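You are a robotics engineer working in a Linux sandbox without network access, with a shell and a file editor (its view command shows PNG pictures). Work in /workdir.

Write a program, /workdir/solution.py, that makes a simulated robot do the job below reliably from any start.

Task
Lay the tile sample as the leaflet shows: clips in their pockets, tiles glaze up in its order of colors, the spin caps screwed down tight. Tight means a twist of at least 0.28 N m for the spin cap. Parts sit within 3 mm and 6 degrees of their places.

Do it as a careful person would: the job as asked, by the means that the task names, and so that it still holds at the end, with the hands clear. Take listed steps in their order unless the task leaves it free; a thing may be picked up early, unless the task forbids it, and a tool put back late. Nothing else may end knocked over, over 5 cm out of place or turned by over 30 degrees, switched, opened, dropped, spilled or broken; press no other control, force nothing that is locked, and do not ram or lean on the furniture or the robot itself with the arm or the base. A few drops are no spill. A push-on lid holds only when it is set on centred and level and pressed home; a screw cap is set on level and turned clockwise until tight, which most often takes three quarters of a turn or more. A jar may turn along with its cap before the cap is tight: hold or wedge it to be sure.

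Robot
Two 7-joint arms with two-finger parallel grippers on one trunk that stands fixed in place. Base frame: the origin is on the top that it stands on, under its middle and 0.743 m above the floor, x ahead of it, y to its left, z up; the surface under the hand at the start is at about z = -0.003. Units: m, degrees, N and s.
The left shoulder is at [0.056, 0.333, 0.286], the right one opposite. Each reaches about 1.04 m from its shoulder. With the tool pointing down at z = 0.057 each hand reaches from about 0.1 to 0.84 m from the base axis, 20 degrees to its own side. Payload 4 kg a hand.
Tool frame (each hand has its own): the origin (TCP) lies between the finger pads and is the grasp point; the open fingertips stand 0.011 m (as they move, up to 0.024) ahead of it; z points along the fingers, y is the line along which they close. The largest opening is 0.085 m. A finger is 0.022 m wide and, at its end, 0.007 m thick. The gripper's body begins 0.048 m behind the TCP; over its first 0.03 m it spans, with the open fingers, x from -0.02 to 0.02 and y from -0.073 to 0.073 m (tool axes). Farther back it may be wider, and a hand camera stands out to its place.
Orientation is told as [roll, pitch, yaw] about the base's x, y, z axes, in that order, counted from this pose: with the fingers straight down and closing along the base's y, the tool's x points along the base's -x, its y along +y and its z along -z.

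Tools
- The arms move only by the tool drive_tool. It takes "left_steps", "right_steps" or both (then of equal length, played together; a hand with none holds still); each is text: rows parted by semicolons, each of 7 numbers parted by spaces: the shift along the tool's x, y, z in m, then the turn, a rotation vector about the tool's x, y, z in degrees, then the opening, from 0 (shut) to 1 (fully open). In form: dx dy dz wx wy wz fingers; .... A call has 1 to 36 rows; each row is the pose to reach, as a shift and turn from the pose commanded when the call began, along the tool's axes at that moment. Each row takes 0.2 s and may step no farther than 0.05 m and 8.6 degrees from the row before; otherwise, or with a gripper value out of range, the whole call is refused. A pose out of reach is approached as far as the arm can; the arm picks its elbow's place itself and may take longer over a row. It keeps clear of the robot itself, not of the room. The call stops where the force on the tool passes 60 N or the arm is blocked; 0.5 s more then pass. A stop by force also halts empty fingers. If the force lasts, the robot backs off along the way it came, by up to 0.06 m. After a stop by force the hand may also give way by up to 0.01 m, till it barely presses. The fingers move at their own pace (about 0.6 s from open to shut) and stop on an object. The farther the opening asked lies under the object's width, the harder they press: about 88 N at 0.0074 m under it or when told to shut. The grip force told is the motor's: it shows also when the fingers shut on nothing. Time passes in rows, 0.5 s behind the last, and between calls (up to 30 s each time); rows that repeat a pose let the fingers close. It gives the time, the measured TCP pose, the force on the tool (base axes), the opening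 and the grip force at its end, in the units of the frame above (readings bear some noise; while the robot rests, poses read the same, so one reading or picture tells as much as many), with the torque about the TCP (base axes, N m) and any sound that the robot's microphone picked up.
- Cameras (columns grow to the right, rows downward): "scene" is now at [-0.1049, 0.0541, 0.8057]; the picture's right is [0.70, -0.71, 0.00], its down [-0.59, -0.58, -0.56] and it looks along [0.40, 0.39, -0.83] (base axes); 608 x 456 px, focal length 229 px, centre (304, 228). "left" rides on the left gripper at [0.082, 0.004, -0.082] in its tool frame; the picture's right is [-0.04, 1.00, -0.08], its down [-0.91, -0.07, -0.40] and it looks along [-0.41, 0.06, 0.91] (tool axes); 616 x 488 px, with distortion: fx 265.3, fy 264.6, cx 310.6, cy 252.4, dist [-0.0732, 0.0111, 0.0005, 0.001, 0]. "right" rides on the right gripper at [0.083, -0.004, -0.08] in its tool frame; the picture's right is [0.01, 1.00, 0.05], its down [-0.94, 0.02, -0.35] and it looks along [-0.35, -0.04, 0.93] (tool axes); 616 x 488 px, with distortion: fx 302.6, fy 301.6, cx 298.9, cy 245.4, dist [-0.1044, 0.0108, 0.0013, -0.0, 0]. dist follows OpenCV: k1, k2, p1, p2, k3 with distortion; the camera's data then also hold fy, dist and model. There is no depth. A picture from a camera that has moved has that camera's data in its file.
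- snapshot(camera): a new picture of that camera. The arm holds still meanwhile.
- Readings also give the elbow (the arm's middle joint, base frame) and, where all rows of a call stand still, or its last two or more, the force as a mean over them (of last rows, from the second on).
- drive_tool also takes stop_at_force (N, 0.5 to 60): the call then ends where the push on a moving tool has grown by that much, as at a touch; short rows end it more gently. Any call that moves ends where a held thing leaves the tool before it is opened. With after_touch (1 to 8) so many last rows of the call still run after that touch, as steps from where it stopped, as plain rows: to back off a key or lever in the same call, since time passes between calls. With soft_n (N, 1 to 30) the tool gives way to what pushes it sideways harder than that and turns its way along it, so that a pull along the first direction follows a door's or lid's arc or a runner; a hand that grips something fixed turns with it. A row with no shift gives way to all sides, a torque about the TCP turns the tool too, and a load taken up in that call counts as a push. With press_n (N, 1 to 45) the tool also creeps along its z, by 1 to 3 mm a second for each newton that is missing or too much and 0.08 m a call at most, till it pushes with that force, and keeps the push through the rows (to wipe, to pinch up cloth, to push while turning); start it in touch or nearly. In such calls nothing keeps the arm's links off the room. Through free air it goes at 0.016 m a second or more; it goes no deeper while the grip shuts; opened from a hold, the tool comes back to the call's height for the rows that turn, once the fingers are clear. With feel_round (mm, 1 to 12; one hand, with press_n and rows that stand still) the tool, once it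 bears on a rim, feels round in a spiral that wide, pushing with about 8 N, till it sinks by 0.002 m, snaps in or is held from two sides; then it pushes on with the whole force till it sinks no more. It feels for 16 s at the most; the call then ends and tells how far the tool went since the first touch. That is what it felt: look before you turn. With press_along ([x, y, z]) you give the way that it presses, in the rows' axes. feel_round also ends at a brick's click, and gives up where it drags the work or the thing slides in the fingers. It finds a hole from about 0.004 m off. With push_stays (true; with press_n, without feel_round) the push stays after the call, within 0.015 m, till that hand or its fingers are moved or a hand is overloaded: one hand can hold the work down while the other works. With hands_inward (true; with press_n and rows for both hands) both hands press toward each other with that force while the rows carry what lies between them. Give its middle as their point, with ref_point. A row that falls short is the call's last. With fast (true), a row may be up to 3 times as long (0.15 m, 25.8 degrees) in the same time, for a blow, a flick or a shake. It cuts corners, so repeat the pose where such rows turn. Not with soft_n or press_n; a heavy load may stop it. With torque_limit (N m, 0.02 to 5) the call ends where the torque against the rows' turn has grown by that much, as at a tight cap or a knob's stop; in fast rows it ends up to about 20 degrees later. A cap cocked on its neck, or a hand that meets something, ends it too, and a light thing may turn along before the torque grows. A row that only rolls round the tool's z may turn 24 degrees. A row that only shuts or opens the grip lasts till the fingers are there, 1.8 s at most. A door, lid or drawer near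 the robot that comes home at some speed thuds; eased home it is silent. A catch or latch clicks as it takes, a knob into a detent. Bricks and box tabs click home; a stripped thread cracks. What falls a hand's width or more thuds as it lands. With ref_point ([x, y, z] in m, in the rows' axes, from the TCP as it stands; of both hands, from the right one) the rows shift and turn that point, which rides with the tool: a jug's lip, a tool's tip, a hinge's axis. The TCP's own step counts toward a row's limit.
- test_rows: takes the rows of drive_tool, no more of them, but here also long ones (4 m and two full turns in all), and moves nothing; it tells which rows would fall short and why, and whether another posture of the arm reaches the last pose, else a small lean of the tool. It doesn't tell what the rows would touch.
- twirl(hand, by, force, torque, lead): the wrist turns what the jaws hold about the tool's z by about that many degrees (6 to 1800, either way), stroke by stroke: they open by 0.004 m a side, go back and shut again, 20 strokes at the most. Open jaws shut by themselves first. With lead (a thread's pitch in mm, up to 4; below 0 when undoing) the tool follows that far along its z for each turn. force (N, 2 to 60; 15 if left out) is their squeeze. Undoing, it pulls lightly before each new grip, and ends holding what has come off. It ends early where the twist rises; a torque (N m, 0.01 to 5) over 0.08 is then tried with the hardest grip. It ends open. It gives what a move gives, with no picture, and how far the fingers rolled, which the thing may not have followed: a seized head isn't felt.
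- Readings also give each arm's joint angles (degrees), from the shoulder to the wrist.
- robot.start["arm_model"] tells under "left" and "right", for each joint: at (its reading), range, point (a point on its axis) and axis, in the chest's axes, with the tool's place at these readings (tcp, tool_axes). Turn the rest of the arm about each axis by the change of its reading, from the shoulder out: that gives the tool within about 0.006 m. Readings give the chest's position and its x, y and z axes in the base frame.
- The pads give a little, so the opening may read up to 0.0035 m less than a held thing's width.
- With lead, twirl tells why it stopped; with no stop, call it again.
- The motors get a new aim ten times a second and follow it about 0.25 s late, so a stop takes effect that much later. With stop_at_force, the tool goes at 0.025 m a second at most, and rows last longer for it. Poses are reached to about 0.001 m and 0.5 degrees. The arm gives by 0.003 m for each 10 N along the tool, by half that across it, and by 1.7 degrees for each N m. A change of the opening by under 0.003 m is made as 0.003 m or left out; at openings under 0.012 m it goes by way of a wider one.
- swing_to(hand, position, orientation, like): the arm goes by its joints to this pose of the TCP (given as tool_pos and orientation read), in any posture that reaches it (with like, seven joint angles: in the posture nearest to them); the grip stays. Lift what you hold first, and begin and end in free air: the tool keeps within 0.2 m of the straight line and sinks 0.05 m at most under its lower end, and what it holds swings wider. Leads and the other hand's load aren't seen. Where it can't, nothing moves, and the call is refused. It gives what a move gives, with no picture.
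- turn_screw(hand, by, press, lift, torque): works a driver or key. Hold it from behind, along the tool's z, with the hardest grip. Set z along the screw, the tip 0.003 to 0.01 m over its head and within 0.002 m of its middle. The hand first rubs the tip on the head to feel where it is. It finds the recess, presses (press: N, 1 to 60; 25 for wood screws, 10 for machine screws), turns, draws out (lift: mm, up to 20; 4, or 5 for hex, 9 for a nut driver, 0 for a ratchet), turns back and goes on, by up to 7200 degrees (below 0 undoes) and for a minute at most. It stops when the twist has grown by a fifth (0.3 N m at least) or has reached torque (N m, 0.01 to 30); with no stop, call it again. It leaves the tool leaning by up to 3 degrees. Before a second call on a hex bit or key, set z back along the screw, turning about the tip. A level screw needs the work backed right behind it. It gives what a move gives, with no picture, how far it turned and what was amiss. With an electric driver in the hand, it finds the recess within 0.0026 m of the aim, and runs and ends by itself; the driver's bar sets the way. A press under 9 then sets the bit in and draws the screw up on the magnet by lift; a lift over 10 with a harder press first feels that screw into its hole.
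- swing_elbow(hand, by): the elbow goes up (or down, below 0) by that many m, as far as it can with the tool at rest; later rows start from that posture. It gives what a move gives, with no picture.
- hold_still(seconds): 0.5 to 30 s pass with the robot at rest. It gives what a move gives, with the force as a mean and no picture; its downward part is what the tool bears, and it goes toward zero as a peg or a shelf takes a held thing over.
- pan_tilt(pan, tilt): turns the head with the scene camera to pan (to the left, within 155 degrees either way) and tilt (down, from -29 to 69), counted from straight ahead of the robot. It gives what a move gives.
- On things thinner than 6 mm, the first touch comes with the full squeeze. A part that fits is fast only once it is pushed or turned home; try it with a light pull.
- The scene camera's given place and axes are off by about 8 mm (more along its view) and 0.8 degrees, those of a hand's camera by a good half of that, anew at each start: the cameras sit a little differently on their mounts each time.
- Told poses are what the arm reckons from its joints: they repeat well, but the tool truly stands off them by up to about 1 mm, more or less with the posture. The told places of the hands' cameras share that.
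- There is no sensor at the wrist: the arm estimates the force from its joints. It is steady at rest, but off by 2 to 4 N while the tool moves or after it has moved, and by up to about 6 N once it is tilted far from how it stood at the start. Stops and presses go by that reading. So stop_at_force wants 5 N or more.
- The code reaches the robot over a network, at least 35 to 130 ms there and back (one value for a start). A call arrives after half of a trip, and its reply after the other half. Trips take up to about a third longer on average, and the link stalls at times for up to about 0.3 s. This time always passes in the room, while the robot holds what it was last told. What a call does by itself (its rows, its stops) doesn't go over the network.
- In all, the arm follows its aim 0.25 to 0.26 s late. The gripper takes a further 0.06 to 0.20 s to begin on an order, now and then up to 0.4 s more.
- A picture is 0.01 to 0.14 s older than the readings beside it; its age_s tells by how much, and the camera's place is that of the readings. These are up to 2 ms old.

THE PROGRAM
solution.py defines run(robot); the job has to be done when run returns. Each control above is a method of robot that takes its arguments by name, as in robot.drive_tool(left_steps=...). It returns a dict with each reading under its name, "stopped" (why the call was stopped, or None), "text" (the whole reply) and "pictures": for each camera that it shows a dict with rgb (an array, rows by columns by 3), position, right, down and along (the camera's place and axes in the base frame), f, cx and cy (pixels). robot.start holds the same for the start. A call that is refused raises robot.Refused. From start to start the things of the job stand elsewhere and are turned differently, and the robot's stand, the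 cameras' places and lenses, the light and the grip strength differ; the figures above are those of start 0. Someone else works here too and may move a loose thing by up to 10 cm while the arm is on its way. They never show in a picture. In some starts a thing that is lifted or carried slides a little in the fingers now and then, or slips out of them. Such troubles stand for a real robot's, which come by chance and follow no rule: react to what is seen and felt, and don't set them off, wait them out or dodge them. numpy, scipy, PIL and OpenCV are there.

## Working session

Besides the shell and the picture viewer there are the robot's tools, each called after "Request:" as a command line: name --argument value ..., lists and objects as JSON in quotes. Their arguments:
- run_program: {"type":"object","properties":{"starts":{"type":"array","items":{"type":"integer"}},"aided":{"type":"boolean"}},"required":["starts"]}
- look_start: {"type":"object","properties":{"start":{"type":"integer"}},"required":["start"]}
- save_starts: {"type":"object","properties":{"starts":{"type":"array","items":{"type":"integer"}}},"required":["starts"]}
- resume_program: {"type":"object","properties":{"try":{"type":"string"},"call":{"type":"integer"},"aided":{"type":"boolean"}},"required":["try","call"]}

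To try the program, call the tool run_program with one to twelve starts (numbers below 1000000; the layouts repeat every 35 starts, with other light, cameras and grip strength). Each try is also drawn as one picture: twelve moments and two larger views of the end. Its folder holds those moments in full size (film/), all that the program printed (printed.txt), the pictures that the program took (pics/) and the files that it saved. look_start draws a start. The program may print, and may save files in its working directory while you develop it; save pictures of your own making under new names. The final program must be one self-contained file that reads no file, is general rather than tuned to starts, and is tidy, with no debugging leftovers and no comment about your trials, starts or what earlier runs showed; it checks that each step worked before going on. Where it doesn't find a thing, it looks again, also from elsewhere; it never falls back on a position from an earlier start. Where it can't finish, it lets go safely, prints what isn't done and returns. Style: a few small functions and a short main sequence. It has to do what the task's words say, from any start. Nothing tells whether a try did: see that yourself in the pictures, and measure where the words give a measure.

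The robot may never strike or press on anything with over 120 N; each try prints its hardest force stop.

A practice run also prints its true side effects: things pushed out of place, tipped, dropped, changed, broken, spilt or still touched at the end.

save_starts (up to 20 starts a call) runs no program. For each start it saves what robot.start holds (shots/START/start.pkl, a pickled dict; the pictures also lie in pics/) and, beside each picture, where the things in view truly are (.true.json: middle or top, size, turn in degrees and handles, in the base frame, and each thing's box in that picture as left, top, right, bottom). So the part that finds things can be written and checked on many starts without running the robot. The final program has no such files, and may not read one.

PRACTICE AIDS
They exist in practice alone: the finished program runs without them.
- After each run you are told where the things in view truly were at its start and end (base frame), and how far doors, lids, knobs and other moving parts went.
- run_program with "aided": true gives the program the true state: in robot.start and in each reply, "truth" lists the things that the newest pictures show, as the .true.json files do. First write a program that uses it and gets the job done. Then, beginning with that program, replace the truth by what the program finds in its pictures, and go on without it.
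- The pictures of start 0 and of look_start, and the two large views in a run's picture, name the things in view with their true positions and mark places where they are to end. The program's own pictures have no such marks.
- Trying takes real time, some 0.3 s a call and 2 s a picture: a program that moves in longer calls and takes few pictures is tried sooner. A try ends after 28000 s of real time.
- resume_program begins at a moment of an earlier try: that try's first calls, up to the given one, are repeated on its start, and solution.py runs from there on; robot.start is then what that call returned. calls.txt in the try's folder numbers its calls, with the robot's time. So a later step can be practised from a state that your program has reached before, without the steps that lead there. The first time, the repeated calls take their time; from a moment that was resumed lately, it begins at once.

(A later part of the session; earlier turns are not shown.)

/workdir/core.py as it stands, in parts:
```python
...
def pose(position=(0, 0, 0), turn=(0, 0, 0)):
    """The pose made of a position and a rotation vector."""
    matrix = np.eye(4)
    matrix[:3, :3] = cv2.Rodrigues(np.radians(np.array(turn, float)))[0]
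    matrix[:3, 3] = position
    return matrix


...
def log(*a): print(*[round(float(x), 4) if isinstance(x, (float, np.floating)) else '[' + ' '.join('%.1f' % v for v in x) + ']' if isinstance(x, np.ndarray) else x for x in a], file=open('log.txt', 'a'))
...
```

Request:
run_program --starts '[37,39,41,42,45,48,0,3,21,24]' --aided true

```text
start 37: the program ran to its end; ended at 2249 s after 1887 calls; force stops 0; side effects: none; picture: runs/030_start37/film.png
truly, at the start (base frame, m): green sample tile middle [0.534, 0.27, 0.001], turned -160.0 degrees; white sample tile middle [0.149, 0.264, 0.001], turned 74.0 degrees; orange sample tile middle [0.279, 0.287, 0.001], turned 65.0 degrees; blue sample tile middle [0.4, 0.2, 0.001], turned -104.0 degrees; leveling clip middle [0.203, 0.0, 0.017], turned 119.0 degrees; leveling clip middle [0.181, -0.11, 0.017], turned 23.0 degrees; leveling clip middle [0.454, -0.232, 0.017], turned 105.0 degrees; spin cap middle [0.337, -0.137, 0.008], turned 58.0 degrees; spin cap middle [0.137, -0.042, 0.008], turned -13.0 degrees; spin cap middle [0.298, -0.277, 0.008], turned 63.0 degrees; tile leaflet middle [0.63, -0.017, 0.125], turned -95.0 degrees; gooseneck spout middle [0.436, -0.402, 0.103], turned 175.0 degrees; soap pump middle [0.33, -0.425, 0.041], turned -165.0 degrees; blue valve cartridge middle [0.266, -0.44, 0.035], turned -95.0 degrees; red valve cartridge middle [0.207, -0.435, 0.035], turned -95.0 degrees
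truly, at the end (base frame, m): green sample tile middle [0.438, 0.001, 0.014], turned 85.0 degrees; white sample tile middle [0.389, 0.005, 0.014], turned 86.0 degrees; orange sample tile middle [0.337, 0.01, 0.014], turned 84.0 degrees; blue sample tile middle [0.288, 0.015, 0.014], turned -95.0 degrees; leveling clip middle [0.36, -0.029, 0.029], turned 82.0 degrees; leveling clip middle [0.316, 0.05, 0.029], turned 81.0 degrees; spin cap middle [0.416, 0.04, 0.031], turned 10.0 degrees; spin cap middle [0.36, -0.029, 0.031], turned -113.0 degrees; spin cap middle [0.316, 0.05, 0.031], turned -170.0 degrees; tile leaflet middle [0.63, -0.017, 0.125], turned -95.0 degrees; bonnet nut middle [0.198, -0.582, 0.004], turned -98.0 degrees; gooseneck spout middle [0.436, -0.402, 0.103], turned 175.0 degrees; soap pump middle [0.33, -0.425, 0.041], turned -165.0 degrees; red valve cartridge middle [0.207, -0.435, 0.035], turned -95.0 degrees; blue valve cartridge middle [0.266, -0.44, 0.035], turned -95.0 degrees
Looking again, as stopped in row 7 (left hand): the held thing left the tool; the commanded pose is now the measured one.
Looking again, as stopped in row 12 (left hand): the held thing left the tool; the commanded pose is now the measured one.
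Looking again, as a cap does not get tight.
Looking again, as stopped in row 6 (left hand): the held thing left the tool; the commanded pose is now the measured one.
Looking again, as there is no way to fetch the part.
The tile sample is laid and the caps are tight.

start 39: the program ran to its end; ended at 1360 s after 988 calls; force stops 0; side effects: none; picture: runs/030_start39/film.png
truly, at the start (base frame, m): green sample tile middle [0.117, 0.241, 0.003], turned -3.0 degrees; white sample tile middle [0.271, 0.312, 0.003], turned -81.0 degrees; orange sample tile middle [0.363, 0.307, 0.003], turned -94.0 degrees; blue sample tile middle [0.434, 0.277, 0.003], turned 85.0 degrees; leveling clip middle [0.188, -0.172, 0.022], turned 124.0 degrees; leveling clip middle [0.33, -0.229, 0.022], turned -111.0 degrees; leveling clip middle [0.139, 0.045, 0.022], turned 63.0 degrees; spin cap middle [0.446, -0.16, 0.011], turned 123.0 degrees; spin cap middle [0.434, -0.069, 0.011], turned 6.0 degrees; spin cap middle [0.252, -0.174, 0.011], turned -128.0 degrees; tile leaflet middle [0.592, 0.078, 0.137], turned -87.0 degrees; gooseneck spout middle [0.455, -0.331, 0.105], turned -177.0 degrees; soap pump middle [0.354, -0.369, 0.043], turned -157.0 degrees; blue valve cartridge middle [0.293, -0.393, 0.037], turned -87.0 degrees
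truly, at the end (base frame, m): green sample tile middle [0.408, 0.068, 0.018], turned -87.0 degrees; white sample tile middle [0.352, 0.066, 0.018], turned -86.0 degrees; orange sample tile middle [0.296, 0.063, 0.018], turned -87.0 degrees; blue sample tile middle [0.24, 0.06, 0.018], turned 93.0 degrees; leveling clip middle [0.378, 0.108, 0.034], turned 90.0 degrees; leveling clip middle [0.326, 0.022, 0.034], turned -90.0 degrees; leveling clip middle [0.266, 0.102, 0.034], turned 90.0 degrees; spin cap middle [0.266, 0.102, 0.037], turned 129.0 degrees; spin cap middle [0.378, 0.108, 0.037], turned 8.0 degrees; spin cap middle [0.326, 0.022, 0.037], turned -111.0 degrees; tile leaflet middle [0.592, 0.078, 0.137], turned -87.0 degrees; bonnet nut middle [0.221, -0.542, 0.006], turned -51.0 degrees; red valve cartridge middle [0.233, -0.397, 0.037], turned -87.0 degrees; blue valve cartridge middle [0.293, -0.393, 0.037], turned -87.0 degrees
The tile sample is laid and the caps are tight.

start 41: the program ran to its end; ended at 1564 s after 1214 calls; force stops 0; side effects: none; picture: runs/030_start41/film.png
truly, at the start (base frame, m): green sample tile middle [0.103, 0.061, 0.004], turned 71.0 degrees; white sample tile middle [0.372, 0.157, 0.004], turned -99.0 degrees; orange sample tile middle [0.262, 0.192, 0.004], turned 178.0 degrees; blue sample tile middle [0.466, 0.234, 0.004], turned 76.0 degrees; leveling clip middle [0.258, -0.142, 0.021], turned 129.0 degrees; leveling clip middle [0.354, -0.174, 0.021], turned 42.0 degrees; leveling clip middle [0.291, -0.207, 0.021], turned 136.0 degrees; spin cap middle [0.04, -0.192, 0.011], turned -113.0 degrees; spin cap middle [0.188, -0.161, 0.011], turned 97.0 degrees; spin cap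 middle [0.401, -0.241, 0.011], turned 51.0 degrees; gooseneck spout middle [0.394, -0.414, 0.107], turned 175.0 degrees; soap pump middle [0.289, -0.439, 0.044], turned -165.0 degrees; tile leaflet middle [0.584, -0.027, 0.133], turned -95.0 degrees; blue valve cartridge middle [0.225, -0.455, 0.038], turned -95.0 degrees; red valve cartridge middle [0.166, -0.45, 0.038], turned -95.0 degrees
truly, at the end (base frame, m): green sample tile middle [0.392, -0.012, 0.018], turned -94.0 degrees; white sample tile middle [0.341, -0.008, 0.018], turned -93.0 degrees; orange sample tile middle [0.291, -0.003, 0.018], turned 86.0 degrees; blue sample tile middle [0.241, 0.0, 0.018], turned 86.0 degrees; leveling clip middle [0.37, 0.028, 0.032], turned 83.0 degrees; leveling clip middle [0.269, 0.036, 0.032], turned 83.0 degrees; leveling clip middle [0.314, -0.043, 0.032], turned 83.0 degrees; spin cap middle [0.314, -0.043, 0.035], turned -25.0 degrees; spin cap middle [0.37, 0.028, 0.035], turned -122.0 degrees; spin cap middle [0.269, 0.036, 0.035], turned 177.0 degrees; tile leaflet middle [0.584, -0.027, 0.133], turned -95.0 degrees; gooseneck spout middle [0.394, -0.414, 0.107], turned 175.0 degrees; soap pump middle [0.289, -0.439, 0.044], turned -165.0 degrees; bonnet nut middle [0.136, -0.576, 0.007], turned -52.0 degrees; blue valve cartridge middle [0.225, -0.455, 0.038], turned -95.0 degrees; red valve cartridge middle [0.166, -0.45, 0.038], turned -95.0 degrees
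Looking again, as there is no clear way for the hand.
The tile sample is laid and the caps are tight.

start 42: the program ran to its end; ended at 1540 s after 1213 calls; force stops 0; side effects: none; picture: runs/030_start42/film.png
truly, at the start (base frame, m): green sample tile middle [0.342, 0.318, 0.0], turned -92.0 degrees; white sample tile middle [0.13, 0.172, 0.0], turned 33.0 degrees; orange sample tile middle [0.52, 0.243, 0.0], turned -108.0 degrees; blue sample tile middle [0.425, 0.268, 0.0], turned -92.0 degrees; leveling clip middle [0.229, -0.184, 0.016], turned 179.0 degrees; leveling clip middle [0.224, 0.029, 0.016], turned 27.0 degrees; leveling clip middle [0.357, -0.186, 0.016], turned -68.0 degrees; spin cap middle [0.076, -0.131, 0.007], turned 49.0 degrees; spin cap middle [0.283, -0.056, 0.007], turned 162.0 degrees; spin cap middle [0.252, -0.098, 0.007], turned -172.0 degrees; tile leaflet middle [0.641, -0.007, 0.121], turned -97.0 degrees; gooseneck spout middle [0.426, -0.372, 0.103], turned 173.0 degrees; soap pump middle [0.32, -0.392, 0.04], turned -167.0 degrees; blue valve cartridge middle [0.256, -0.407, 0.034], turned -97.0 degrees
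truly, at the end (base frame, m): green sample tile middle [0.437, 0.031, 0.013], turned -96.0 degrees; white sample tile middle [0.386, 0.037, 0.013], turned -95.0 degrees; orange sample tile middle [0.337, 0.042, 0.013], turned -98.0 degrees; blue sample tile middle [0.288, 0.048, 0.013], turned -96.0 degrees; leveling clip middle [0.318, 0.081, 0.028], turned 81.0 degrees; leveling clip middle [0.358, 0.002, 0.028], turned -100.0 degrees; spin cap middle [0.358, 0.002, 0.03], turned -84.0 degrees; spin cap middle [0.318, 0.081, 0.03], turned 58.0 degrees; spin cap middle [0.416, 0.07, 0.03], turned 52.0 degrees; tile leaflet middle [0.641, -0.007, 0.121], turned -97.0 degrees; bonnet nut middle [0.136, -0.506, 0.003], turned -39.0 degrees; gooseneck spout middle [0.426, -0.372, 0.103], turned 173.0 degrees; soap pump middle [0.32, -0.392, 0.04], turned -167.0 degrees; red valve cartridge middle [0.196, -0.4, 0.034], turned -97.0 degrees; blue valve cartridge middle [0.256, -0.407, 0.034], turned -97.0 degrees
Looking again, as stopped in row 6 (left hand): the held thing left the tool; the commanded pose is now the measured one.
Looking again, as stopped in row 7 (left hand): the held thing left the tool; the commanded pose is now the measured one.
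The tile sample is laid and the caps are tight.

start 45: the program ran to its end; ended at 1515 s after 1134 calls; force stops 0; side effects: none; picture: runs/030_start45/film.png
truly, at the start (base frame, m): green sample tile middle [0.393, 0.268, -0.002], turned 97.0 degrees; white sample tile middle [0.46, 0.283, -0.002], turned -83.0 degrees; orange sample tile middle [0.3, 0.321, -0.002], turned 72.0 degrees; blue sample tile middle [0.112, 0.238, -0.002], turned -172.0 degrees; leveling clip middle [0.216, -0.067, 0.015], turned -172.0 degrees; leveling clip middle [0.321, -0.134, 0.015], turned -153.0 degrees; leveling clip middle [0.202, -0.155, 0.015], turned 27.0 degrees; spin cap middle [0.16, 0.082, 0.006], turned -157.0 degrees; spin cap middle [0.306, -0.223, 0.006], turned 24.0 degrees; spin cap middle [0.389, -0.186, 0.006], turned -118.0 degrees; gooseneck spout middle [0.506, -0.297, 0.101], turned -174.0 degrees; soap pump middle [0.408, -0.341, 0.038], turned -154.0 degrees; tile leaflet middle [0.621, 0.135, 0.12], turned -83.0 degrees; blue valve cartridge middle [0.348, -0.369, 0.032], turned -84.0 degrees; red valve cartridge middle [0.289, -0.376, 0.032], turned -84.0 degrees
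truly, at the end (base frame, m): green sample tile middle [0.429, 0.097, 0.012], turned 96.0 degrees; white sample tile middle [0.378, 0.092, 0.012], turned -83.0 degrees; orange sample tile middle [0.328, 0.086, 0.012], turned -85.0 degrees; blue sample tile middle [0.278, 0.081, 0.012], turned 97.0 degrees; leveling clip middle [0.357, 0.052, 0.027], turned 94.0 degrees; leveling clip middle [0.298, 0.121, 0.027], turned 93.0 degrees; spin cap middle [0.399, 0.132, 0.029], turned -18.0 degrees; spin cap middle [0.357, 0.052, 0.029], turned 141.0 degrees; spin cap middle [0.298, 0.121, 0.029], turned -4.0 degrees; tile leaflet middle [0.621, 0.135, 0.12], turned -83.0 degrees; bonnet nut middle [0.342, -0.5, 0.001], turned -114.0 degrees
Looking again, as stopped in row 7 (left hand): the held thing left the tool; the commanded pose is now the measured one.
The tile sample is laid and the caps are tight.

start 48: the program ran to its end; ended at 1304 s after 988 calls; force stops 0; side effects: none; picture: runs/030_start48/film.png
truly, at the start (base frame, m): green sample tile middle [0.227, 0.318, -0.003], turned -41.0 degrees; white sample tile middle [0.376, 0.241, -0.003], turned -98.0 degrees; orange sample tile middle [0.459, 0.231, -0.003], turned -103.0 degrees; blue sample tile middle [0.085, 0.116, -0.003], turned 139.0 degrees; leveling clip middle [0.425, -0.159, 0.015], turned 130.0 degrees; leveling clip middle [0.177, -0.023, 0.015], turned 163.0 degrees; leveling clip middle [0.138, -0.218, 0.015], turned 16.0 degrees; spin cap middle [0.183, -0.142, 0.005], turned 57.0 degrees; spin cap middle [0.301, -0.174, 0.005], turned 10.0 degrees; spin cap middle [0.109, -0.121, 0.005], turned 47.0 degrees; gooseneck spout middle [0.393, -0.382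, 0.099], turned 174.0 degrees; tile leaflet middle [0.595, -0.027, 0.131], turned -97.0 degrees; soap pump middle [0.288, -0.404, 0.037], turned -166.0 degrees; blue valve cartridge middle [0.223, -0.418, 0.031], turned -96.0 degrees
truly, at the end (base frame, m): green sample tile middle [0.406, 0.019, 0.011], turned -96.0 degrees; white sample tile middle [0.354, 0.025, 0.011], turned -94.0 degrees; orange sample tile middle [0.3, 0.031, 0.011], turned -97.0 degrees; blue sample tile middle [0.248, 0.037, 0.011], turned 84.0 degrees; leveling clip middle [0.323, -0.011, 0.027], turned 81.0 degrees; leveling clip middle [0.384, 0.062, 0.027], turned 81.0 degrees; leveling clip middle [0.278, 0.073, 0.027], turned -99.0 degrees; spin cap middle [0.384, 0.062, 0.029], turned -150.0 degrees; spin cap middle [0.323, -0.011, 0.029], turned 131.0 degrees; spin cap middle [0.278, 0.073, 0.029], turned 176.0 degrees; tile leaflet middle [0.595, -0.027, 0.131], turned -97.0 degrees; gooseneck spout middle [0.393, -0.382, 0.099], turned 174.0 degrees; bonnet nut middle [0.195, -0.557, 0.0], turned -47.0 degrees; soap pump middle [0.288, -0.404, 0.037], turned -166.0 degrees; blue valve cartridge middle [0.223, -0.418, 0.031], turned -96.0 degrees; red valve cartridge middle [0.164, -0.412, 0.031], turned -96.0 degrees
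The tile sample is laid and the caps are tight.

start 0: the program ran to its end; ended at 2193 s after 1748 calls; force stops 2, the hardest at 64 N; side effects: sb cap2 was turned back after it was tightened; picture: runs/030_start0/film.png
truly, at the start (base frame, m): green sample tile middle [0.208, 0.692, 0.002], turned -88.0 degrees; white sample tile middle [-0.005, 0.583, 0.002], turned -177.0 degrees; orange sample tile middle [0.372, 0.689, 0.002], turned -95.0 degrees; blue sample tile middle [0.295, 0.692, 0.002], turned -98.0 degrees; leveling clip middle [0.386, 0.299, 0.022], turned -160.0 degrees; leveling clip middle [-0.007, 0.4, 0.022], turned 52.0 degrees; leveling clip middle [0.199, 0.234, 0.022], turned 102.0 degrees; spin cap middle [0.191, 0.097, 0.011], turned -142.0 degrees; spin cap middle [0.263, 0.219, 0.011], turned -19.0 degrees; spin cap middle [0.329, 0.234, 0.011], turned 97.0 degrees; gooseneck spout middle [0.412, 0.052, 0.104], turned -175.0 degrees; soap pump middle [0.313, 0.011, 0.042], turned -155.0 degrees; blue valve cartridge middle [0.252, -0.016, 0.036], turned -85.0 degrees; red valve cartridge middle [0.193, -0.021, 0.036], turned -85.0 degrees; bonnet nut middle [0.228, -0.095, 0.005], turned -92.0 degrees; faucet leaflet middle [0.598, -0.262, 0.137], turned -85.0 degrees
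truly, at the end (base frame, m): green sample tile middle [0.355, 0.45, 0.018], turned -85.0 degrees; white sample tile middle [0.296, 0.444, 0.018], turned -83.0 degrees; orange sample tile middle [0.24, 0.44, 0.018], turned -85.0 degrees; blue sample tile middle [0.183, 0.434, 0.018], turned -84.0 degrees; leveling clip middle [0.322, 0.489, 0.034], turned -85.0 degrees; leveling clip middle [0.208, 0.48, 0.035], turned -87.0 degrees; leveling clip middle [0.272, 0.399, 0.035], turned 92.0 degrees; spin cap middle [0.208, 0.48, 0.037], turned -158.0 degrees; spin cap middle [0.272, 0.399, 0.037], turned -134.0 degrees; spin cap middle [0.322, 0.489, 0.038], turned 70.0 degrees; tile leaflet middle [0.536, 0.465, 0.137], turned -85.0 degrees; spout ring middle [0.254, -0.558, 0.007], turned -85.0 degrees; trim bell middle [0.343, -0.55, 0.014], turned -85.0 degrees
Looking again, as there is no way to fetch the part.
Looking again, as there is no way to reach the part.
Looking again, as the blue tile is not where it was.
Looking again, as the blue tile is not where it was.
Looking again, as the blue tile is not where it was.
Not in place: blue tile, cap, cap

start 3: the program ran to its end; ended at 2931 s after 2250 calls; force stops 2, the hardest at 69 N; side effects: sb cap0 was turned back after it was tightened; picture: runs/030_start3/film.png
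truly, at the start (base frame, m): green sample tile middle [0.309, 0.639, 0.001], turned -101.0 degrees; white sample tile middle [0.417, 0.589, 0.001], turned -76.0 degrees; orange sample tile middle [0.145, 0.566, 0.001], turned 0.0 degrees; blue sample tile middle [0.05, 0.452, 0.001], turned 9.0 degrees; leveling clip middle [0.116, 0.263, 0.02], turned -164.0 degrees; leveling clip middle [0.189, 0.213, 0.02], turned 90.0 degrees; leveling clip middle [0.182, 0.305, 0.02], turned -155.0 degrees; spin cap middle [0.307, 0.151, 0.01], turned 142.0 degrees; spin cap middle [0.317, 0.211, 0.01], turned 120.0 degrees; spin cap middle [0.463, 0.143, 0.01], turned 59.0 degrees; gooseneck spout middle [0.473, -0.004, 0.103], turned -175.0 degrees; soap pump middle [0.374, -0.045, 0.041], turned -155.0 degrees; blue valve cartridge middle [0.314, -0.072, 0.035], turned -85.0 degrees; red valve cartridge middle [0.254, -0.078, 0.035], turned -85.0 degrees; bonnet nut middle [0.226, -0.188, 0.004], turned -59.0 degrees
truly, at the end (base frame, m): green sample tile middle [0.412, 0.394, 0.016], turned -85.0 degrees; white sample tile middle [0.356, 0.388, 0.016], turned -86.0 degrees; orange sample tile middle [0.302, 0.384, 0.018], turned 93.0 degrees; blue sample tile middle [0.173, 0.615, 0.001], turned -161.0 degrees; leveling clip middle [0.267, 0.418, 0.036], turned -72.0 degrees; leveling clip middle [0.381, 0.432, 0.033], turned -85.0 degrees; leveling clip middle [0.332, 0.345, 0.033], turned -86.0 degrees; spin cap middle [0.332, 0.345, 0.036], turned 162.0 degrees; spin cap middle [0.381, 0.432, 0.035], turned 142.0 degrees; spin cap middle [0.267, 0.418, 0.038], turned -19.0 degrees; tile leaflet middle [0.601, 0.393, 0.135], turned -85.0 degrees; spout ring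 middle [0.318, -0.614, 0.006], turned -85.0 degrees; trim bell middle [0.408, -0.606, 0.013], turned -85.0 degrees
Looking again, as the arm fell short.
Looking again, as the arm fell short.
Looking again, as the blue tile is not where it was.
Looking again, as stopped in row 7 (left hand): the force on the tool passed its limit at 60 N (the readings are from after the stop); the commanded pose is now the measured one.
Looking again, as the blue tile has slipped.
Looking again, as the blue tile has slipped.
Looking again, as stopped in row 3 (left hand): the force on the tool passed its limit at 69 N (the readings are from after the stop); the commanded pose is now the measured one.
Looking again, as the arm fell short.
Not in place: blue tile, cap, cap, cap

start 21: the program ran to its end; ended at 1415 s after 1011 calls; force stops 0; side effects: none; picture: runs/030_start21/film.png
truly, at the start (base frame, m): green sample tile middle [0.305, 0.595, 0.002], turned -88.0 degrees; white sample tile middle [0.385, 0.583, 0.002], turned 85.0 degrees; orange sample tile middle [0.158, 0.531, 0.002], turned -109.0 degrees; blue sample tile middle [0.459, 0.616, 0.002], turned 82.0 degrees; leveling clip middle [0.323, 0.039, 0.021], turned 13.0 degrees; leveling clip middle [0.482, 0.336, 0.021], turned 0.0 degrees; leveling clip middle [0.347, 0.192, 0.021], turned -9.0 degrees; spin cap middle [0.156, 0.27, 0.01], turned -91.0 degrees; spin cap middle [0.245, 0.041, 0.01], turned 87.0 degrees; spin cap middle [0.212, 0.169, 0.01], turned -115.0 degrees; gooseneck spout middle [0.457, -0.031, 0.104], turned -179.0 degrees; soap pump middle [0.355, -0.066, 0.042], turned -159.0 degrees; blue valve cartridge middle [0.293, -0.089, 0.036], turned -89.0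 degrees; red valve cartridge middle [0.233, -0.09, 0.036], turned -89.0 degrees; tile leaflet middle [0.607, 0.373, 0.137], turned -89.0 degrees; bonnet nut middle [0.217, -0.222, 0.005], turned -32.0 degrees
truly, at the end (base frame, m): green sample tile middle [0.423, 0.369, 0.017], turned -89.0 degrees; white sample tile middle [0.366, 0.368, 0.017], turned -88.0 degrees; orange sample tile middle [0.31, 0.367, 0.017], turned -89.0 degrees; blue sample tile middle [0.254, 0.366, 0.017], turned 92.0 degrees; leveling clip middle [0.339, 0.326, 0.033], turned -91.0 degrees; leveling clip middle [0.281, 0.408, 0.033], turned 88.0 degrees; leveling clip middle [0.393, 0.41, 0.033], turned 89.0 degrees; spin cap middle [0.281, 0.408, 0.036], turned -134.0 degrees; spin cap middle [0.393, 0.41, 0.036], turned 57.0 degrees; spin cap middle [0.339, 0.326, 0.036], turned -169.0 degrees; tile leaflet middle [0.607, 0.373, 0.137], turned -89.0 degrees; spout ring middle [0.26, -0.63, 0.006], turned -89.0 degrees; trim bell middle [0.35, -0.628, 0.013], turned -89.0 degrees
The tile sample is laid and the caps are tight.

start 24: the program ran to its end; ended at 1476 s after 1108 calls; force stops 0; side effects: none; picture: runs/030_start24/film.png
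truly, at the start (base frame, m): green sample tile middle [0.061, 0.207, -0.001], turned -30.0 degrees; white sample tile middle [0.243, 0.214, -0.001], turned 88.0 degrees; orange sample tile middle [0.34, 0.229, -0.001], turned -91.0 degrees; blue sample tile middle [0.438, 0.212, -0.001], turned 69.0 degrees; leveling clip middle [0.411, -0.135, 0.016], turned -96.0 degrees; leveling clip middle [0.078, 0.041, 0.016], turned -42.0 degrees; leveling clip middle [0.298, -0.196, 0.016], turned -37.0 degrees; spin cap middle [0.159, -0.203, 0.007], turned 98.0 degrees; spin cap middle [0.142, -0.062, 0.007], turned -66.0 degrees; spin cap middle [0.379, -0.295, 0.007], turned 177.0 degrees; tile leaflet middle [0.584, 0.001, 0.122], turned -87.0 degrees; gooseneck spout middle [0.421, -0.387, 0.102], turned 180.0 degrees; soap pump middle [0.318, -0.419, 0.04], turned -160.0 degrees; blue valve cartridge middle [0.256, -0.44, 0.034], turned -90.0 degrees
truly, at the end (base frame, m): green sample tile middle [0.389, 0.014, 0.013], turned -90.0 degrees; white sample tile middle [0.338, 0.014, 0.013], turned 90.0 degrees; orange sample tile middle [0.287, 0.015, 0.013], turned -90.0 degrees; blue sample tile middle [0.236, 0.015, 0.013], turned 90.0 degrees; leveling clip middle [0.312, -0.023, 0.028], turned -93.0 degrees; leveling clip middle [0.262, 0.053, 0.028], turned 87.0 degrees; leveling clip middle [0.364, 0.053, 0.028], turned -93.0 degrees; spin cap middle [0.364, 0.053, 0.03], turned -136.0 degrees; spin cap middle [0.312, -0.023, 0.03], turned -3.0 degrees; spin cap middle [0.262, 0.053, 0.03], turned 18.0 degrees; tile leaflet middle [0.584, 0.001, 0.122], turned -87.0 degrees; bonnet nut middle [0.27, -0.557, 0.003], turned -101.0 degrees; gooseneck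 spout middle [0.421, -0.387, 0.102], turned 180.0 degrees; red valve cartridge middle [0.196, -0.44, 0.034], turned -90.0 degrees; soap pump middle [0.318, -0.419, 0.04], turned -160.0 degrees; blue valve cartridge middle [0.256, -0.44, 0.034], turned -90.0 degrees
Looking again, as the clip has slipped.
The tile sample is laid and the caps are tight.
```

```bash
cd /workdir && cat > lg.sh <<'E'
#!/bin/bash
sed -e 's/; the commanded pose.*//' -e 's/stopped in row [0-9]* (left hand)://' -e "s/the left tool went since the first touch/went/" /workdir/runs/$1/log.txt | cut -c1-${2:-200}
E
chmod +x lg.sh; ./lg.sh 030_start0 | grep -n -v -E '^  (seen|held|gripped|square|board)' | tail -120
```

```text
9:PLAN fetch clip final 0.2 0.4 w 0.0027 pitch -5 [-7.8 302.7 40.3 28.2 2.4 -4.4] [26.4 295.9 61.7 68.4 4.7 -1.8] 244.6 real 362
15:  press {} [4.0 3.3 2.3 -0.3 0.0 0.2] [-0.8, 1.2, 7.6]
16:  press {} [0.1 -0.3 -0.5 -0.1 -0.1 -0.1] [0.8, 1.5, 6.6]
17:  AFTER clip 0.82 [-0.1 -0.1 -0.9 0.4 -0.3 -0.3]
18:PLAN fetch clip final 4.4 5.4 w 0.0135 pitch 20 [-16.3 257.1 41.7 28.7 -9.6 17.5] [13.6 331.4 63.1 -8.8 3.1 19.8] 295.1 real 410
19:  unreachable (row 19: the arm would meet the robot's body; short by 0.006 m and 144.0 degrees; another posture of the arm r 3
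25:  press {} [4.2 4.3 4.5 0.0 -0.0 0.1] [-0.2, 1.0, 8.3]
26:  press {} [0.6 -0.2 2.8 0.4 -0.0 -0.2] [0.7, 2.6, 8.9]
27:  AFTER clip 0.82 [0.2 2.6 1.0 4.5 -0.1 -0.7]
28:TROUBLE there is no way to fetch the part 346.2
29:let go 0.0183 0.0 [-1.0, 0.0, -0.1] [271.3 398.2 106.8] 346.2
30:parts wh 1.00 bl 1.00 or 1.00 gr 1.00 cl 0.85 ca 0.99 ca 0.98 ca 0.96
31:PLAN fetch clip final 5.2 9.1 w 0.0135 pitch 30 [138.2 258.0 41.6 2.6 -1.4 30.0] [28.0 348.6 63.1 -23.1 11.8 27.6] 448.6 real 598
37:  press {} [4.2 3.7 2.3 0.2 -0.1 0.2] [0.5, 2.2, 7.7]
38:  press {} [-0.6 -0.5 2.4 0.1 0.0 0.2] [0.0, 1.8, 7.2]
39:  press {'feel_round': 2} [0.5 1.0 -0.4 0.1 0.1 -0.0] [1.9, -1.4, 8.4]
40:  AFTER clip 0.8 [0.5 0.5 0.4 -0.4 0.2 -0.2]
41:PLAN fetch green tile final 0.0 0.2 w 0.0539 pitch 0 [67.7 391.3 21.8 23.8 -0.0 0.0] [22.0 318.3 45.7 72.9 0.0 0.0] 532.0 real 674
48:  touch [-0.6 0.1 -0.3 0.1 0.1 -0.3] [1.4, 1.4, -1.6]
49:  AFTER green tile 1.0 [1.7 -0.2 1.3 0.0 0.1 0.0]
50:  probe 0.4 [-20.0 -0.0 0.0]
51:PLAN fetch white tile final 1.4 2.8 w 0.0539 pitch 10 [92.0 256.3 23.5 -88.8 10.0 0.2] [36.0 287.8 47.3 58.8 -8.5 5.2] 594.6 real 741
52:  unreachable (row 22: joint 6, 7 at its end (1 is at the shoulder); short by 0.003 m and 15.0 degrees; another posture of t 14
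59:  touch [-0.3 -1.3 0.4 -0.2 -0.0 0.1] [-1.2, 1.2, -1.5]
60:  AFTER white tile 1.0 [0.5 2.1 1.6 0.7 -0.5 0.3]
61:  probe 0.8 [20.0 -0.0 0.3]
62:PLAN fetch orange tile final 3.1 6.6 w 0.0539 pitch 20 [55.5 567.2 24.4 29.8 -9.9 17.4] [52.0 276.7 48.2 42.9 -13.6 14.7] 662.7 real 805
69:  touch [-0.2 0.6 1.9 -0.1 0.0 -0.2] [1.6, 2.2, -0.5]
70:  AFTER orange tile 0.99 [-0.2 0.4 2.7 -2.6 -0.2 -0.4]
71:  probe 1.2 [80.0 -0.0 10.0]
72:  RUBBED [0.0 1.0] [2.1, 0.6, 9.7]
73:  AFTER orange tile 0.98 [0.8 -1.4 1.1 -1.0 -0.7 -0.4]
74:  probe -0.6 [80.0 -0.0 10.0]
75:PLAN fetch blue tile final 1.1 4.3 w 0.0539 pitch 25 [62.4 547.6 24.6 19.5 -8.3 23.6] [64.0 254.4 48.5 30.8 -12.8 21.5] 733.0 real 869
82:  touch [-0.1 0.7 -0.4 -0.0 0.1 0.1] [-0.6, 1.9, 0.6]
83:  AFTER blue tile 1.0 [-0.5 0.8 0.3 0.9 -0.2 -0.0]
84:  probe 0.0 [0.0 -0.0 10.0]
85:PLAN fetch cap final 0.0 0.1 w 0.0293 pitch 0 [-19.7 285.6 30.2 -7.0 0.0 -0.0] [31.3 307.4 56.7 -56.5 0.0 0.0] 797.7 real 933
91:  touch {} [-0.2 0.1 19.2 -0.1 -0.1 -0.1] [1.2, 1.0, 1.5]
92:PLAN reach cap final 0 0.1 w 0.0293 pitch 0 [31.3 307.4 56.7 -56.5 0.0 0.0] 842.9 real 972
93:  AFTER cap 0.97 [0.0 -0.3 18.7 -0.1 0.4 -0.0]
94:  AFTER cap 0.96 [0.2 -0.1 11.5 -0.1 0.4 -0.0]
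95:  AFTER cap 0.98 [0.0 -0.1 4.4 -0.1 0.3 -0.0]
96:  AFTER cap 0.97 [-0.0 -0.1 2.1 -0.1 0.4 0.0]
97:  AFTER cap 0.97 [0.0 -0.1 0.9 -0.1 0.3 0.0]
98:  turn 20 0.7 0.24 [1.4, 0.6, 3.8] [1.0 -0.5 1.1 -0.3 -0.1 -19.3]
99:  turn 8 0.4 0.57 [-0.5, -1.6, 4.7] [0.4 -0.1 0.9 -0.2 -0.2 -6.5]
100:  AFTER cap 0.98 [0.0 -0.1 1.0 -0.1 0.3 -0.0]
101:PLAN fetch cap final 0.4 1.4 w 0.0293 pitch 15 [-26.1 313.7 32.2 8.0 -2.1 14.9] [3.1 276.3 58.7 -43.3 10.3 10.9] 1041.8 real 1153
107:  touch {} [0.3 0.5 19.2 -0.4 -0.3 0.0] [0.2, 0.8, 2.4]
108:PLAN reach cap final 0 1.0 w 0.0293 pitch 15 [3.1 276.3 58.7 -43.3 10.3 10.9] 1087.5 real 1198
109:  AFTER cap 0.94 [-0.4 0.3 18.4 0.1 0.1 -0.0]
110:  AFTER cap 0.94 [-0.1 0.3 11.1 0.1 0.2 -0.0]
111:  AFTER cap 0.9 [-0.4 0.2 3.8 -0.1 0.2 -0.0]
112:  AFTER cap 0.92 [0.0 -0.0 1.8 -0.1 0.3 0.0]
113:  AFTER cap 0.92 [0.1 -0.0 1.0 -0.0 0.2 -0.0]
114:   stopped
115:  turn 20 0.5 0.5 [0.8, -0.6, 4.6] [0.1 0.3 0.6 0.1 0.6 -20.0]
116:  AFTER cap 0.93 [0.3 0.1 0.8 0.1 0.3 0.0]
117:PLAN fetch cap final 0.7 1.9 w 0.0293 pitch 20 [-68.0 369.9 32.5 -17.8 6.1 19.0] [27.1 287.0 59.1 -37.2 12.1 15.9] 1288.7 real 1425
122:NO ROUTE [66.5 275.8 118.7 43.4 -13.7 14.5] (row 22: the arm would meet the robot's body; short by 0.013 m and 121.0 degrees; another posture of the arm r
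123:route 59 0 -0.07 0.018 0.5
125:  touch {} [0.3 0.4 19.1 -0.1 0.1 -0.3] [1.2, 1.8, 1.5]
126:PLAN reach cap final 0 1.2 w 0.0293 pitch 20 [27.1 287.0 59.1 -37.2 12.1 15.9] 1353.1 real 1515
127:  AFTER cap 0.83 [0.5 0.2 18.7 0.0 0.1 -0.0]
128:  AFTER cap 0.85 [0.4 0.3 11.5 0.1 0.2 0.0]
129:  AFTER cap 0.87 [0.1 0.1 4.2 -0.1 0.3 0.0]
130:  AFTER cap 0.85 [0.0 0.2 1.8 -0.1 0.4 -0.0]
131:  AFTER cap 0.91 [0.2 0.2 0.8 -0.1 0.3 0.0]
132:   stopped
133:  turn 20 0.3 0.59 [1.8, -0.4, 2.8] [0.6 -0.2 0.3 -0.2 0.0 -15.2]
134:  AFTER cap 0.87 [0.2 0.2 0.7 -0.0 0.4 0.0]
135:  AFTER green tile 0.99 [1.6 -0.6 1.1 -0.1 0.5 -0.1]
136:  probe 0.4 [80.0 -0.0 -0.0]
137:  AFTER white tile 1.0 [0.5 1.4 1.7 0.9 -0.7 1.8]
138:  probe 0.3 [20.0 -0.0 0.3]
139:  AFTER orange tile 1.0 [0.7 0.0 0.5 -0.9 -0.3 -0.0]
140:  probe -0.3 [80.0 -0.0 10.0]
141:  AFTER blue tile 1.0 [2.6 0.3 0.1 0.4 -0.2 0.0]
142:  probe 27.2 [0.0 -0.0 10.0]
143:RECHECK FAILED
144:PLAN reach cap final 0 0.1 w 0.0293 pitch 0 [31.3 307.4 56.7 -56.5 0.0 0.0] 1615.3 real 1779
145:TROUBLE there is no way to reach the part 1629.6
146:let go 0.0473 0.0 [2.1, 0.8, -0.6] [321.2 489.6 108.7] 1629.6
147:NO ROUTE [20.0 359.7 341.8 -80.0 -0.0 0.0] (row 15: joint 6 at its end (1 is at the shoulder); short by 0.009 m and 4.0 degrees; another posture of the a
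148:parts
149:  AFTER blue tile 1.0 [1.6 0.3 0.3 0.1 0.3 0.4]
150:   !  the force on the tool passed its limit at 64 N (the readings are from after the stop)
151:  probe 28.5 [0.0 -0.0 10.0]
152:  RUBBED [-1.0 -0.3] [-2.0, 5.5, 10.2]
153:  AFTER blue tile 1.0 [1.6 0.2 0.4 -0.2 0.2 0.3]
154:  probe 21.5 [0.0 -0.0 10.0]
155:  RUBBED [-1.0 -0.0] [2.0, 5.6, 8.0]
156:  AFTER blue tile 1.0 [1.7 0.3 0.3 0.2 -0.1 0.3]
157:  probe 27.1 [0.0 -0.0 10.0]
158:  RUBBED [-1.0 -0.3] [0.3, 0.1, 9.9]
159:  AFTER blue tile 1.0 [1.8 0.4 0.2 -0.1 -0.2 0.2]
160:   !  the force on the tool passed its limit at 63 N (the readings are from after the stop)
161:  probe 28.3 [0.0 -0.0 10.0]
162:  RUBBED [-1.0 -0.2] [1.8, 2.3, 7.9]
163:  AFTER blue tile 1.0 [1.6 0.4 0.1 0.3 0.0 0.3]
164:  probe 27.4 [0.0 -0.0 10.0]
165:  RUBBED [-0.9 -0.4] [0.2, 1.6, 8.3]
166:  AFTER blue tile 1.0 [1.7 0.4 0.1 0.6 0.0 0.3]
167:  probe 27.5 [0.0 -0.0 10.0]
168:  RUBBED [-0.9 -0.5] [1.4, 0.0, 10.7]
169:PLAN fetch blue tile STAGE 3.1 9.2 w 0.0 pitch 30 [8.1 273.6 49.0 -33.1 16.4 25.7] [-25.6 364.1 48.5 0.6 -0.6 30.5] 1861.0 real 2078
172:PLAN fetch blue tile final 1.2 4.1 w 0.0539 pitch 25 [-47.8 287.9 40.2 -37.2 14.6 20.3] [64.0 254.4 48.5 30.8 -12.8 21.5] 1900.5 real 2122
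174:TROUBLE the blue tile is not where it was 1905.1
175:let go 0.0603 0.1 [-0.2, 2.2, 0.5] [244.5 216.6 100.5] 1905.1
176:parts bl 0.68 [182.1 435.1  11.   -0.4   1.   96. ]
177:PLAN fetch blue tile STAGE 1.2 8.6 w 0.0 pitch 25 [48.1 299.9 48.1 7.8 -3.8 25.7] [53.8 271.5 48.4 2.2 -1.2 25.9] 1995.0 real 2205
180:PLAN fetch blue tile final 4.6 7.6 w 0.0539 pitch 30 [74.1 253.9 40.2 22.0 -11.2 28.8] [65.6 267.0 48.5 29.2 -14.6 26.2] 2023.9 real 2234
182:TROUBLE the blue tile is not where it was 2027.6
183:let go 0.0597 0.0 [1.8, 1.5, 0.6] [138.7 449.7 98.1] 2027.6
184:parts bl 0.70 [181.1 435.5  11.1  -0.1   0.8  95.2]
185:PLAN fetch blue tile STAGE 5.0 10.4 w 0.0 pitch 25 [11.8 252.7 48.3 -36.8 14.4 20.6] [-22.1 372.6 49.6 -2.9 0.5 25.1] 2128.6 real 2316
188:PLAN fetch blue tile final 1.1 4.1 w 0.0539 pitch 25 [-41.6 311.6 41.0 -43.2 16.4 18.1] [64.0 254.4 48.5 30.8 -12.8 21.5] 2179.2 real 2360
190:TROUBLE the blue tile is not where it was 2183.8
191:let go 0.0597 0.1 [1.0, 0.8, 0.7] [283.7 222.2 102.5] 2183.8
```

```bash
cd /workdir && ./lg.sh 030_start3 170 | grep -n -v -E '^  (seen|gripped|square|board)' | grep -v -E 'AFTER cap|held .*[0-9] $' | head -120
```

```text
1:let go 0.0853 0.0 [-0.7, -0.1, -2.1] [168.6 662.4 399.7] 21.8
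2:scene 0.7695 [310.0 384.0 12.0]
3:calibrated 1.0 [327.5 385.6 11.6 -0.0 0.0 5.1] 1.0469
4:  probe -0.4 [-80.0 -0.0 0.0]
5:calibrated 0.9993 [327.6 385.6 11.2 0.0 0.0 5.1] 1.0467
6:['green', 'white', 'orange', 'blue']
7:parts gr 1.00 wh 1.00 bl 1.00 or 1.00 cl 0.83 cl 0.83 cl 0.82 ca 0.99 ca 0.99 ca 0.98
8:PLAN fetch clip final 1.3 2.4 w 0.0026 pitch 20 [-60.7 260.3 41.0 -30.0 10.0 17.3] [34.4 375.7 62.0 60.7 -17.4 9.8] 231.7 real 399
13:NO ROUTE [34.2 375.1 114.1 60.9 -17.3 9.6] (row 29: joint 6, 7 at its end (1 is at the shoulder); short by 0.004 m and 19.0 degrees; another posture of t
14:route 39 0 0 0.021 0.5
16:  press {} [4.8 4.2 2.3 -0.1 -0.1 0.0] [-0.9, 1.2, 8.6]
17:  press {} [0.3 -0.3 -0.3 -0.2 0.0 -0.1] [0.3, 0.6, 8.0]
18:  AFTER clip 0.83 [0.3 -0.1 -0.9 0.3 -0.0 -0.1]
19:PLAN fetch clip final 1.8 4.0 w 0.0026 pitch 30 [9.4 270.9 41.0 16.1 -8.3 28.8] [34.2 310.6 62.0 61.0 -26.2 14.6] 303.6 real 506
20:  unreachable (row 19: joint 4, 7 at its end (1 is at the shoulder); short by 0.005 m and 100.0 degrees; another posture of  1
24:  held 0.88 [3.9 0.0 -1.9 0.0 -3.5 0.0] 4.6 0.0032 SLID
26:  press {} [4.3 3.3 3.0 0.1 0.3 -0.2] [-0.3, 0.6, 9.4]
27:  press {} [-0.0 -0.5 3.3 0.1 0.0 -0.0] [0.8, 1.5, 8.3]
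28:   !  it sank and bears again, or is held from two sides
29:  press {'feel_round': 2} [4.3 0.2 2.2 -0.5 0.5 -1.5] [0.2, -0.2, 9.2]
30:  press {'feel_round': 4} [1.7 0.4 0.0 1.2 2.2 -0.4] [-0.2, -6.9, 8.0]
31:  AFTER clip 0.8 [0.5 0.2 -0.7 -0.2 -0.1 0.3]
32:PLAN fetch clip final 5.4 9.9 w 0.0131 pitch 35 [-66.4 266.6 40.6 -7.6 4.7 34.7] [15.5 406.9 61.6 -10.4 6.3 34.4] 405.4 real 602
36:  held 0.8 [2.8 -0.0 -2.0 0.1 -2.7 -0.0] 3.6 0.0136 SLID
38:  press {} [4.1 3.6 3.3 0.1 0.0 -0.1] [1.0, 2.1, 8.1]
39:  press {} [-0.3 -0.0 3.2 0.1 0.0 -0.0] [1.3, 2.0, 8.2]
40:  press {'feel_round': 2} [0.8 -1.0 -0.8 0.6 0.2 0.4] [2.4, -4.3, 9.8]
41:  AFTER clip 0.84 [0.6 0.6 -0.0 -0.2 0.2 0.2]
42:PLAN fetch green tile final 0.0 0.2 w 0.0523 pitch 0 [51.0 396.7 21.8 27.6 -0.0 0.0] [10.2 357.2 45.2 85.0 0.0 0.0] 489.4 real 679
49:  touch [0.4 -0.3 -0.1 -0.1 -0.0 -0.0] [0.6, 0.4, -1.8]
50:  AFTER green tile 0.97 [1.7 -0.0 2.1 0.1 -0.3 -0.3]
51:  probe -0.4 [20.0 -0.0 -0.0]
52:PLAN fetch white tile final 0.1 2.7 w 0.0523 pitch 0 [36.0 441.0 21.9 67.6 0.0 -0.0] [11.1 301.3 45.2 84.0 0.0 0.0] 548.1 real 732
59:  touch [-0.2 0.4 4.8 -0.1 0.0 0.1] [-0.2, 0.5, -1.4]
60:  AFTER white tile 1.0 [0.5 0.6 1.0 -0.0 -0.4 0.1]
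61:  probe -0.3 [80.0 -0.0 -0.0]
62:PLAN fetch orange tile final 0.4 2.3 w 0.0523 pitch 15 [54.5 289.5 24.0 -54.4 12.2 8.7] [30.2 268.8 47.4 64.9 -13.6 6.4] 599.1 real 782
69:  touch [0.5 0.5 5.0 -0.2 -0.2 0.4] [0.1, -0.6, -1.2]
70:  AFTER orange tile 1.0 [-0.0 -0.5 0.7 0.2 -0.2 0.3]
71:  probe -0.6 [80.0 -0.0 3.6]
72:PLAN fetch blue tile final 5.7 10.3 w 0.0523 pitch 40 [160.9 256.1 24.2 28.5 -19.1 35.2] [-42.3 276.5 47.6 -42.6 27.1 29.4] 668.5 real 842
77:NO ROUTE [-42.2 276.5 99.6 -42.6 27.1 29.4] (row 22: joint 6, 7 at its end (1 is at the shoulder); short by 0.004 m and 37.0 degrees; another posture of t
78:route 88 0.03 0.07 0.011 0.5
79:  held 0.76 [8.3 -0.2 -7.3 0.3 2.3 -0.2] 13.1 0.0524 SLID
81:  touch [0.7 0.2 3.7 -0.0 -0.3 0.0] [0.5, 1.2, 0.4]
82:  AFTER blue tile 0.67 [-0.9 1.0 1.3 0.5 -1.5 0.1]
83:  probe 0.5 [-80.0 -0.0 10.0]
84:PLAN fetch cap final 0.0 0.1 w 0.0285 pitch 0 [-25.0 282.4 29.7 -1.1 0.0 -0.0] [17.7 335.8 55.5 -57.6 0.0 0.0] 761.7 real 933
90:  touch {} [-0.6 -0.4 13.2 -0.2 0.1 -0.2] [0.7, 1.0, 1.9]
91:PLAN reach cap final 0 0.1 w 0.0285 pitch 0 [17.7 335.8 55.5 -57.6 0.0 0.0] 808.1 real 979
95:   stopped
96:  turn 20 0.9 0.46 [0.3, -1.0, 5.3] [0.3 -0.0 1.0 -0.0 -0.1 -19.4]
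98:PLAN fetch cap final 0.0 0.2 w 0.0285 pitch 5 [-35.4 332.8 30.6 6.4 -0.6 5.0] [-1.8 287.7 56.4 -53.1 4.0 3.0] 949.7 real 1113
104:  touch {} [-0.4 -0.1 13.5 -0.1 -0.2 -0.1] [1.0, -0.5, 2.2]
105:PLAN reach cap final 0 0.2 w 0.0285 pitch 5 [-1.8 287.7 56.4 -53.1 4.0 3.0] 999.3 real 1158
110:   stopped
111:  turn 20 0.9 0.55 [1.7, -1.4, 5.5] [0.4 0.3 0.5 -0.1 0.5 -15.8]
113:PLAN fetch cap final 1.0 1.9 w 0.0285 pitch 15 [-14.1 434.6 31.7 91.2 -15.0 -0.3] [8.1 274.6 57.6 -48.0 11.2 10.0] 1148.2 real 1299
119:  touch {} [0.1 0.3 13.6 0.2 0.0 0.1] [0.1, -0.3, 2.1]
120:PLAN reach cap final 0 0.9 w 0.0285 pitch 15 [8.1 274.6 57.6 -48.0 11.2 10.0] 1188.7 real 1335
125:   stopped
126:  turn 120 3.2 0.67 [-0.4, -2.6, 3.7] [2.0 -0.5 2.2 0.3 0.2 -104.9]
128:  AFTER green tile 1.0 [1.7 -0.7 3.3 -0.2 -0.5 -0.1]
129:  probe 1.5 [-20.0 -0.0 0.0]
130:  AFTER white tile 1.0 [-0.6 -0.7 2.5 1.6 -0.9 0.4]
131:  probe 1.7 [60.0 -0.0 -0.0]
132:  AFTER orange tile 0.94 [0.7 -1.4 2.3 0.7 -1.3 -1.7]
133:  probe 1.2 [-60.0 -0.0 3.6]
134:  AFTER blue tile 0.81 [-0.8 0.7 1.9 0.5 -1.5 -0.0]
135:  probe 1.0 [80.0 -0.0 10.0]
136:RECHECK FAILED
137:PLAN reach cap final 0 0.1 w 0.0285 pitch 0 [17.7 335.8 55.5 -57.6 0.0 0.0] 1417.9 real 1572
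138:PLAN reach cap final 0 0.2 w 0.0285 pitch 5 [-0.8 292.9 56.4 -39.1 3.2 3.9] 1430.6 real 1621
139:  unreachable (row 26: joint 6, 7 at its end (1 is at the shoulder); short by 0.001 m and 33.0 degrees; another posture of t 48
140:PLAN reach cap final 0 0.9 w 0.0285 pitch 15 [8.1 274.6 57.6 -48.0 11.2 10.0] 1447.6 real 1635
141:   ! None clock: 1458.2
142:left_tool_pos: [0.2648, 0.4251, 0.0561]
143:left_orientation: [-0.2, -14.8, -58.8]
144:left_force: [-1.0, -1.3, 4.9]
145:left_ft_torque: [0.09, 0.22
146:TROUBLE the arm fell short 1458.2
147:let go 0.0291 76.8 [-1.0, -1.3, 4.9] [264.8 425.1 56.1] 1458.2
148:NO ROUTE [10.0 372.9 341.2 -80.0 -0.0 0.0] (row 13: joint 6 at its end (1 is at the shoulder); short by 0.006 m and 3.0 degrees; another posture of the a
149:parts
150:  AFTER green tile 0.99 [2.0 -0.7 3.3 -0.1 -1.2 0.1]
151:  probe 1.1 [-0.0 -0.0 -0.0]
152:  RUBBED [-1.0 0.2] [0.2, 2.7, 8.5]
153:  AFTER green tile 0.99 [1.9 -0.8 2.8 -0.5 -1.4 -0.0]
154:  probe 1.4 [-20.0 -0.0 0.0]
155:  RUBBED [-0.9 0.4] [0.1, 1.3, 8.1]
156:  AFTER green tile 1.0 [0.5 -1.5 3.3 0.4 -0.3 0.1]
157:  probe 1.3 [40.0 -0.0 -0.0]
158:  RUBBED [-0.6 0.8] [0.5, 1.7, 9.2]
159:  AFTER green tile 0.99 [2.0 0.2 3.6 -0.5 -2.0 0.0]
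160:  probe 1.0 [-20.0 -0.0 0.0]
161:  RUBBED [-1.0 0.1] [-1.2, 2.5, 11.4]
162:  AFTER green tile 1.0 [-1.6 -1.3 4.4 1.2 0.4 -0.0]
163:  probe -0.2 [-80.0 -0.0 0.0]
164:  AFTER white tile 1.0 [-1.6 -0.5 1.6 -0.0 -0.5 0.6]
165:  probe -0.2 [-0.0 -0.0 -0.0]
166:  AFTER orange tile 0.63 [1.5 -0.7 3.6 1.5 -1.1 -2.0]
167:  probe 0.6 [-60.0 -0.0 3.6]
168:PLAN reach cap final 0 0.1 w 0.0285 pitch 0 [17.7 335.8 55.5 -57.6 0.0 0.0] 1683.1 real 1872
170:   stopped
171:  turn 20 1.4 0.39 [-0.2, -1.0, 2.8] [-0.6 0.4 -1.2 -0.0 -0.1 -21.5]
172:  turn 8 1.1 0.86 [1.2, -0.9, 1.4] [0.2 0.1 0.7 -0.0 0.0 -6.5]
174:PLAN reach cap final 0 0.2 w 0.0285 pitch 5 [-1.8 287.7 56.4 -53.1 4.0 3.0] 1719.2 real 1912
176:  turn 20 1.1 0.13 [-1.0, -0.9, 4.3] [-0.4 -0.5 1.6 -0.1 -0.1 -19.7]
177:  turn 8 0.9 0.14 [-0.5, -0.8, 3.5] [-0.2 -0.2 1.4 -0.3 -0.2 -7.6]
178:  turn 8 0.8 0.18 [0.3, -0.1, 4.0] [-0.1 -0.4 1.3 -0.1 0.0 -7.5]
179:  turn 8 0.7 0.2 [-1.6, 0.3, 3.8] [0.1 -0.4 0.9 -0.1 -0.2 -7.5]
180:  turn 8 0.6 0.19 [0.5, 0.2, 3.8] [0.3 -0.6 0.7 -0.1 -0.2 -7.3]
182:  turn 8 1.7 0.45 [1.0, -1.3, 3.4] [0.3 -0.2 2.0 -0.1 0.0 -7.2]
184:PLAN reach cap final 0 0.9 w 0.0285 pitch 15 [8.1 274.6 57.6 -48.0 11.2 10.0] 1759.9 real 1957
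186:  turn 20 2.3 0.18 [-3.4, 0.9, 4.1] [1.0 0.4 2.9 -0.1 -0.1 -19.5]
187:  turn 8 2.1 0.34 [0.9, -0.5, 2.7] [1.3 -0.0 2.2 0.2 0.2 -7.1]
188:  turn 8 2.0 0.61 [2.0, -1.0, 3.6] [1.5 -0.5 2.2 -0.1 -0.3 -6.8]
190:  AFTER green tile 0.99 [1.8 -0.3 3.5 0.2 -0.9 0.1]
191:  probe 0.4 [-0.0 -0.0 -0.0]
192:  AFTER white tile 1.0 [-0.2 -0.8 3.1 1.4 -0.2 0.7]
```

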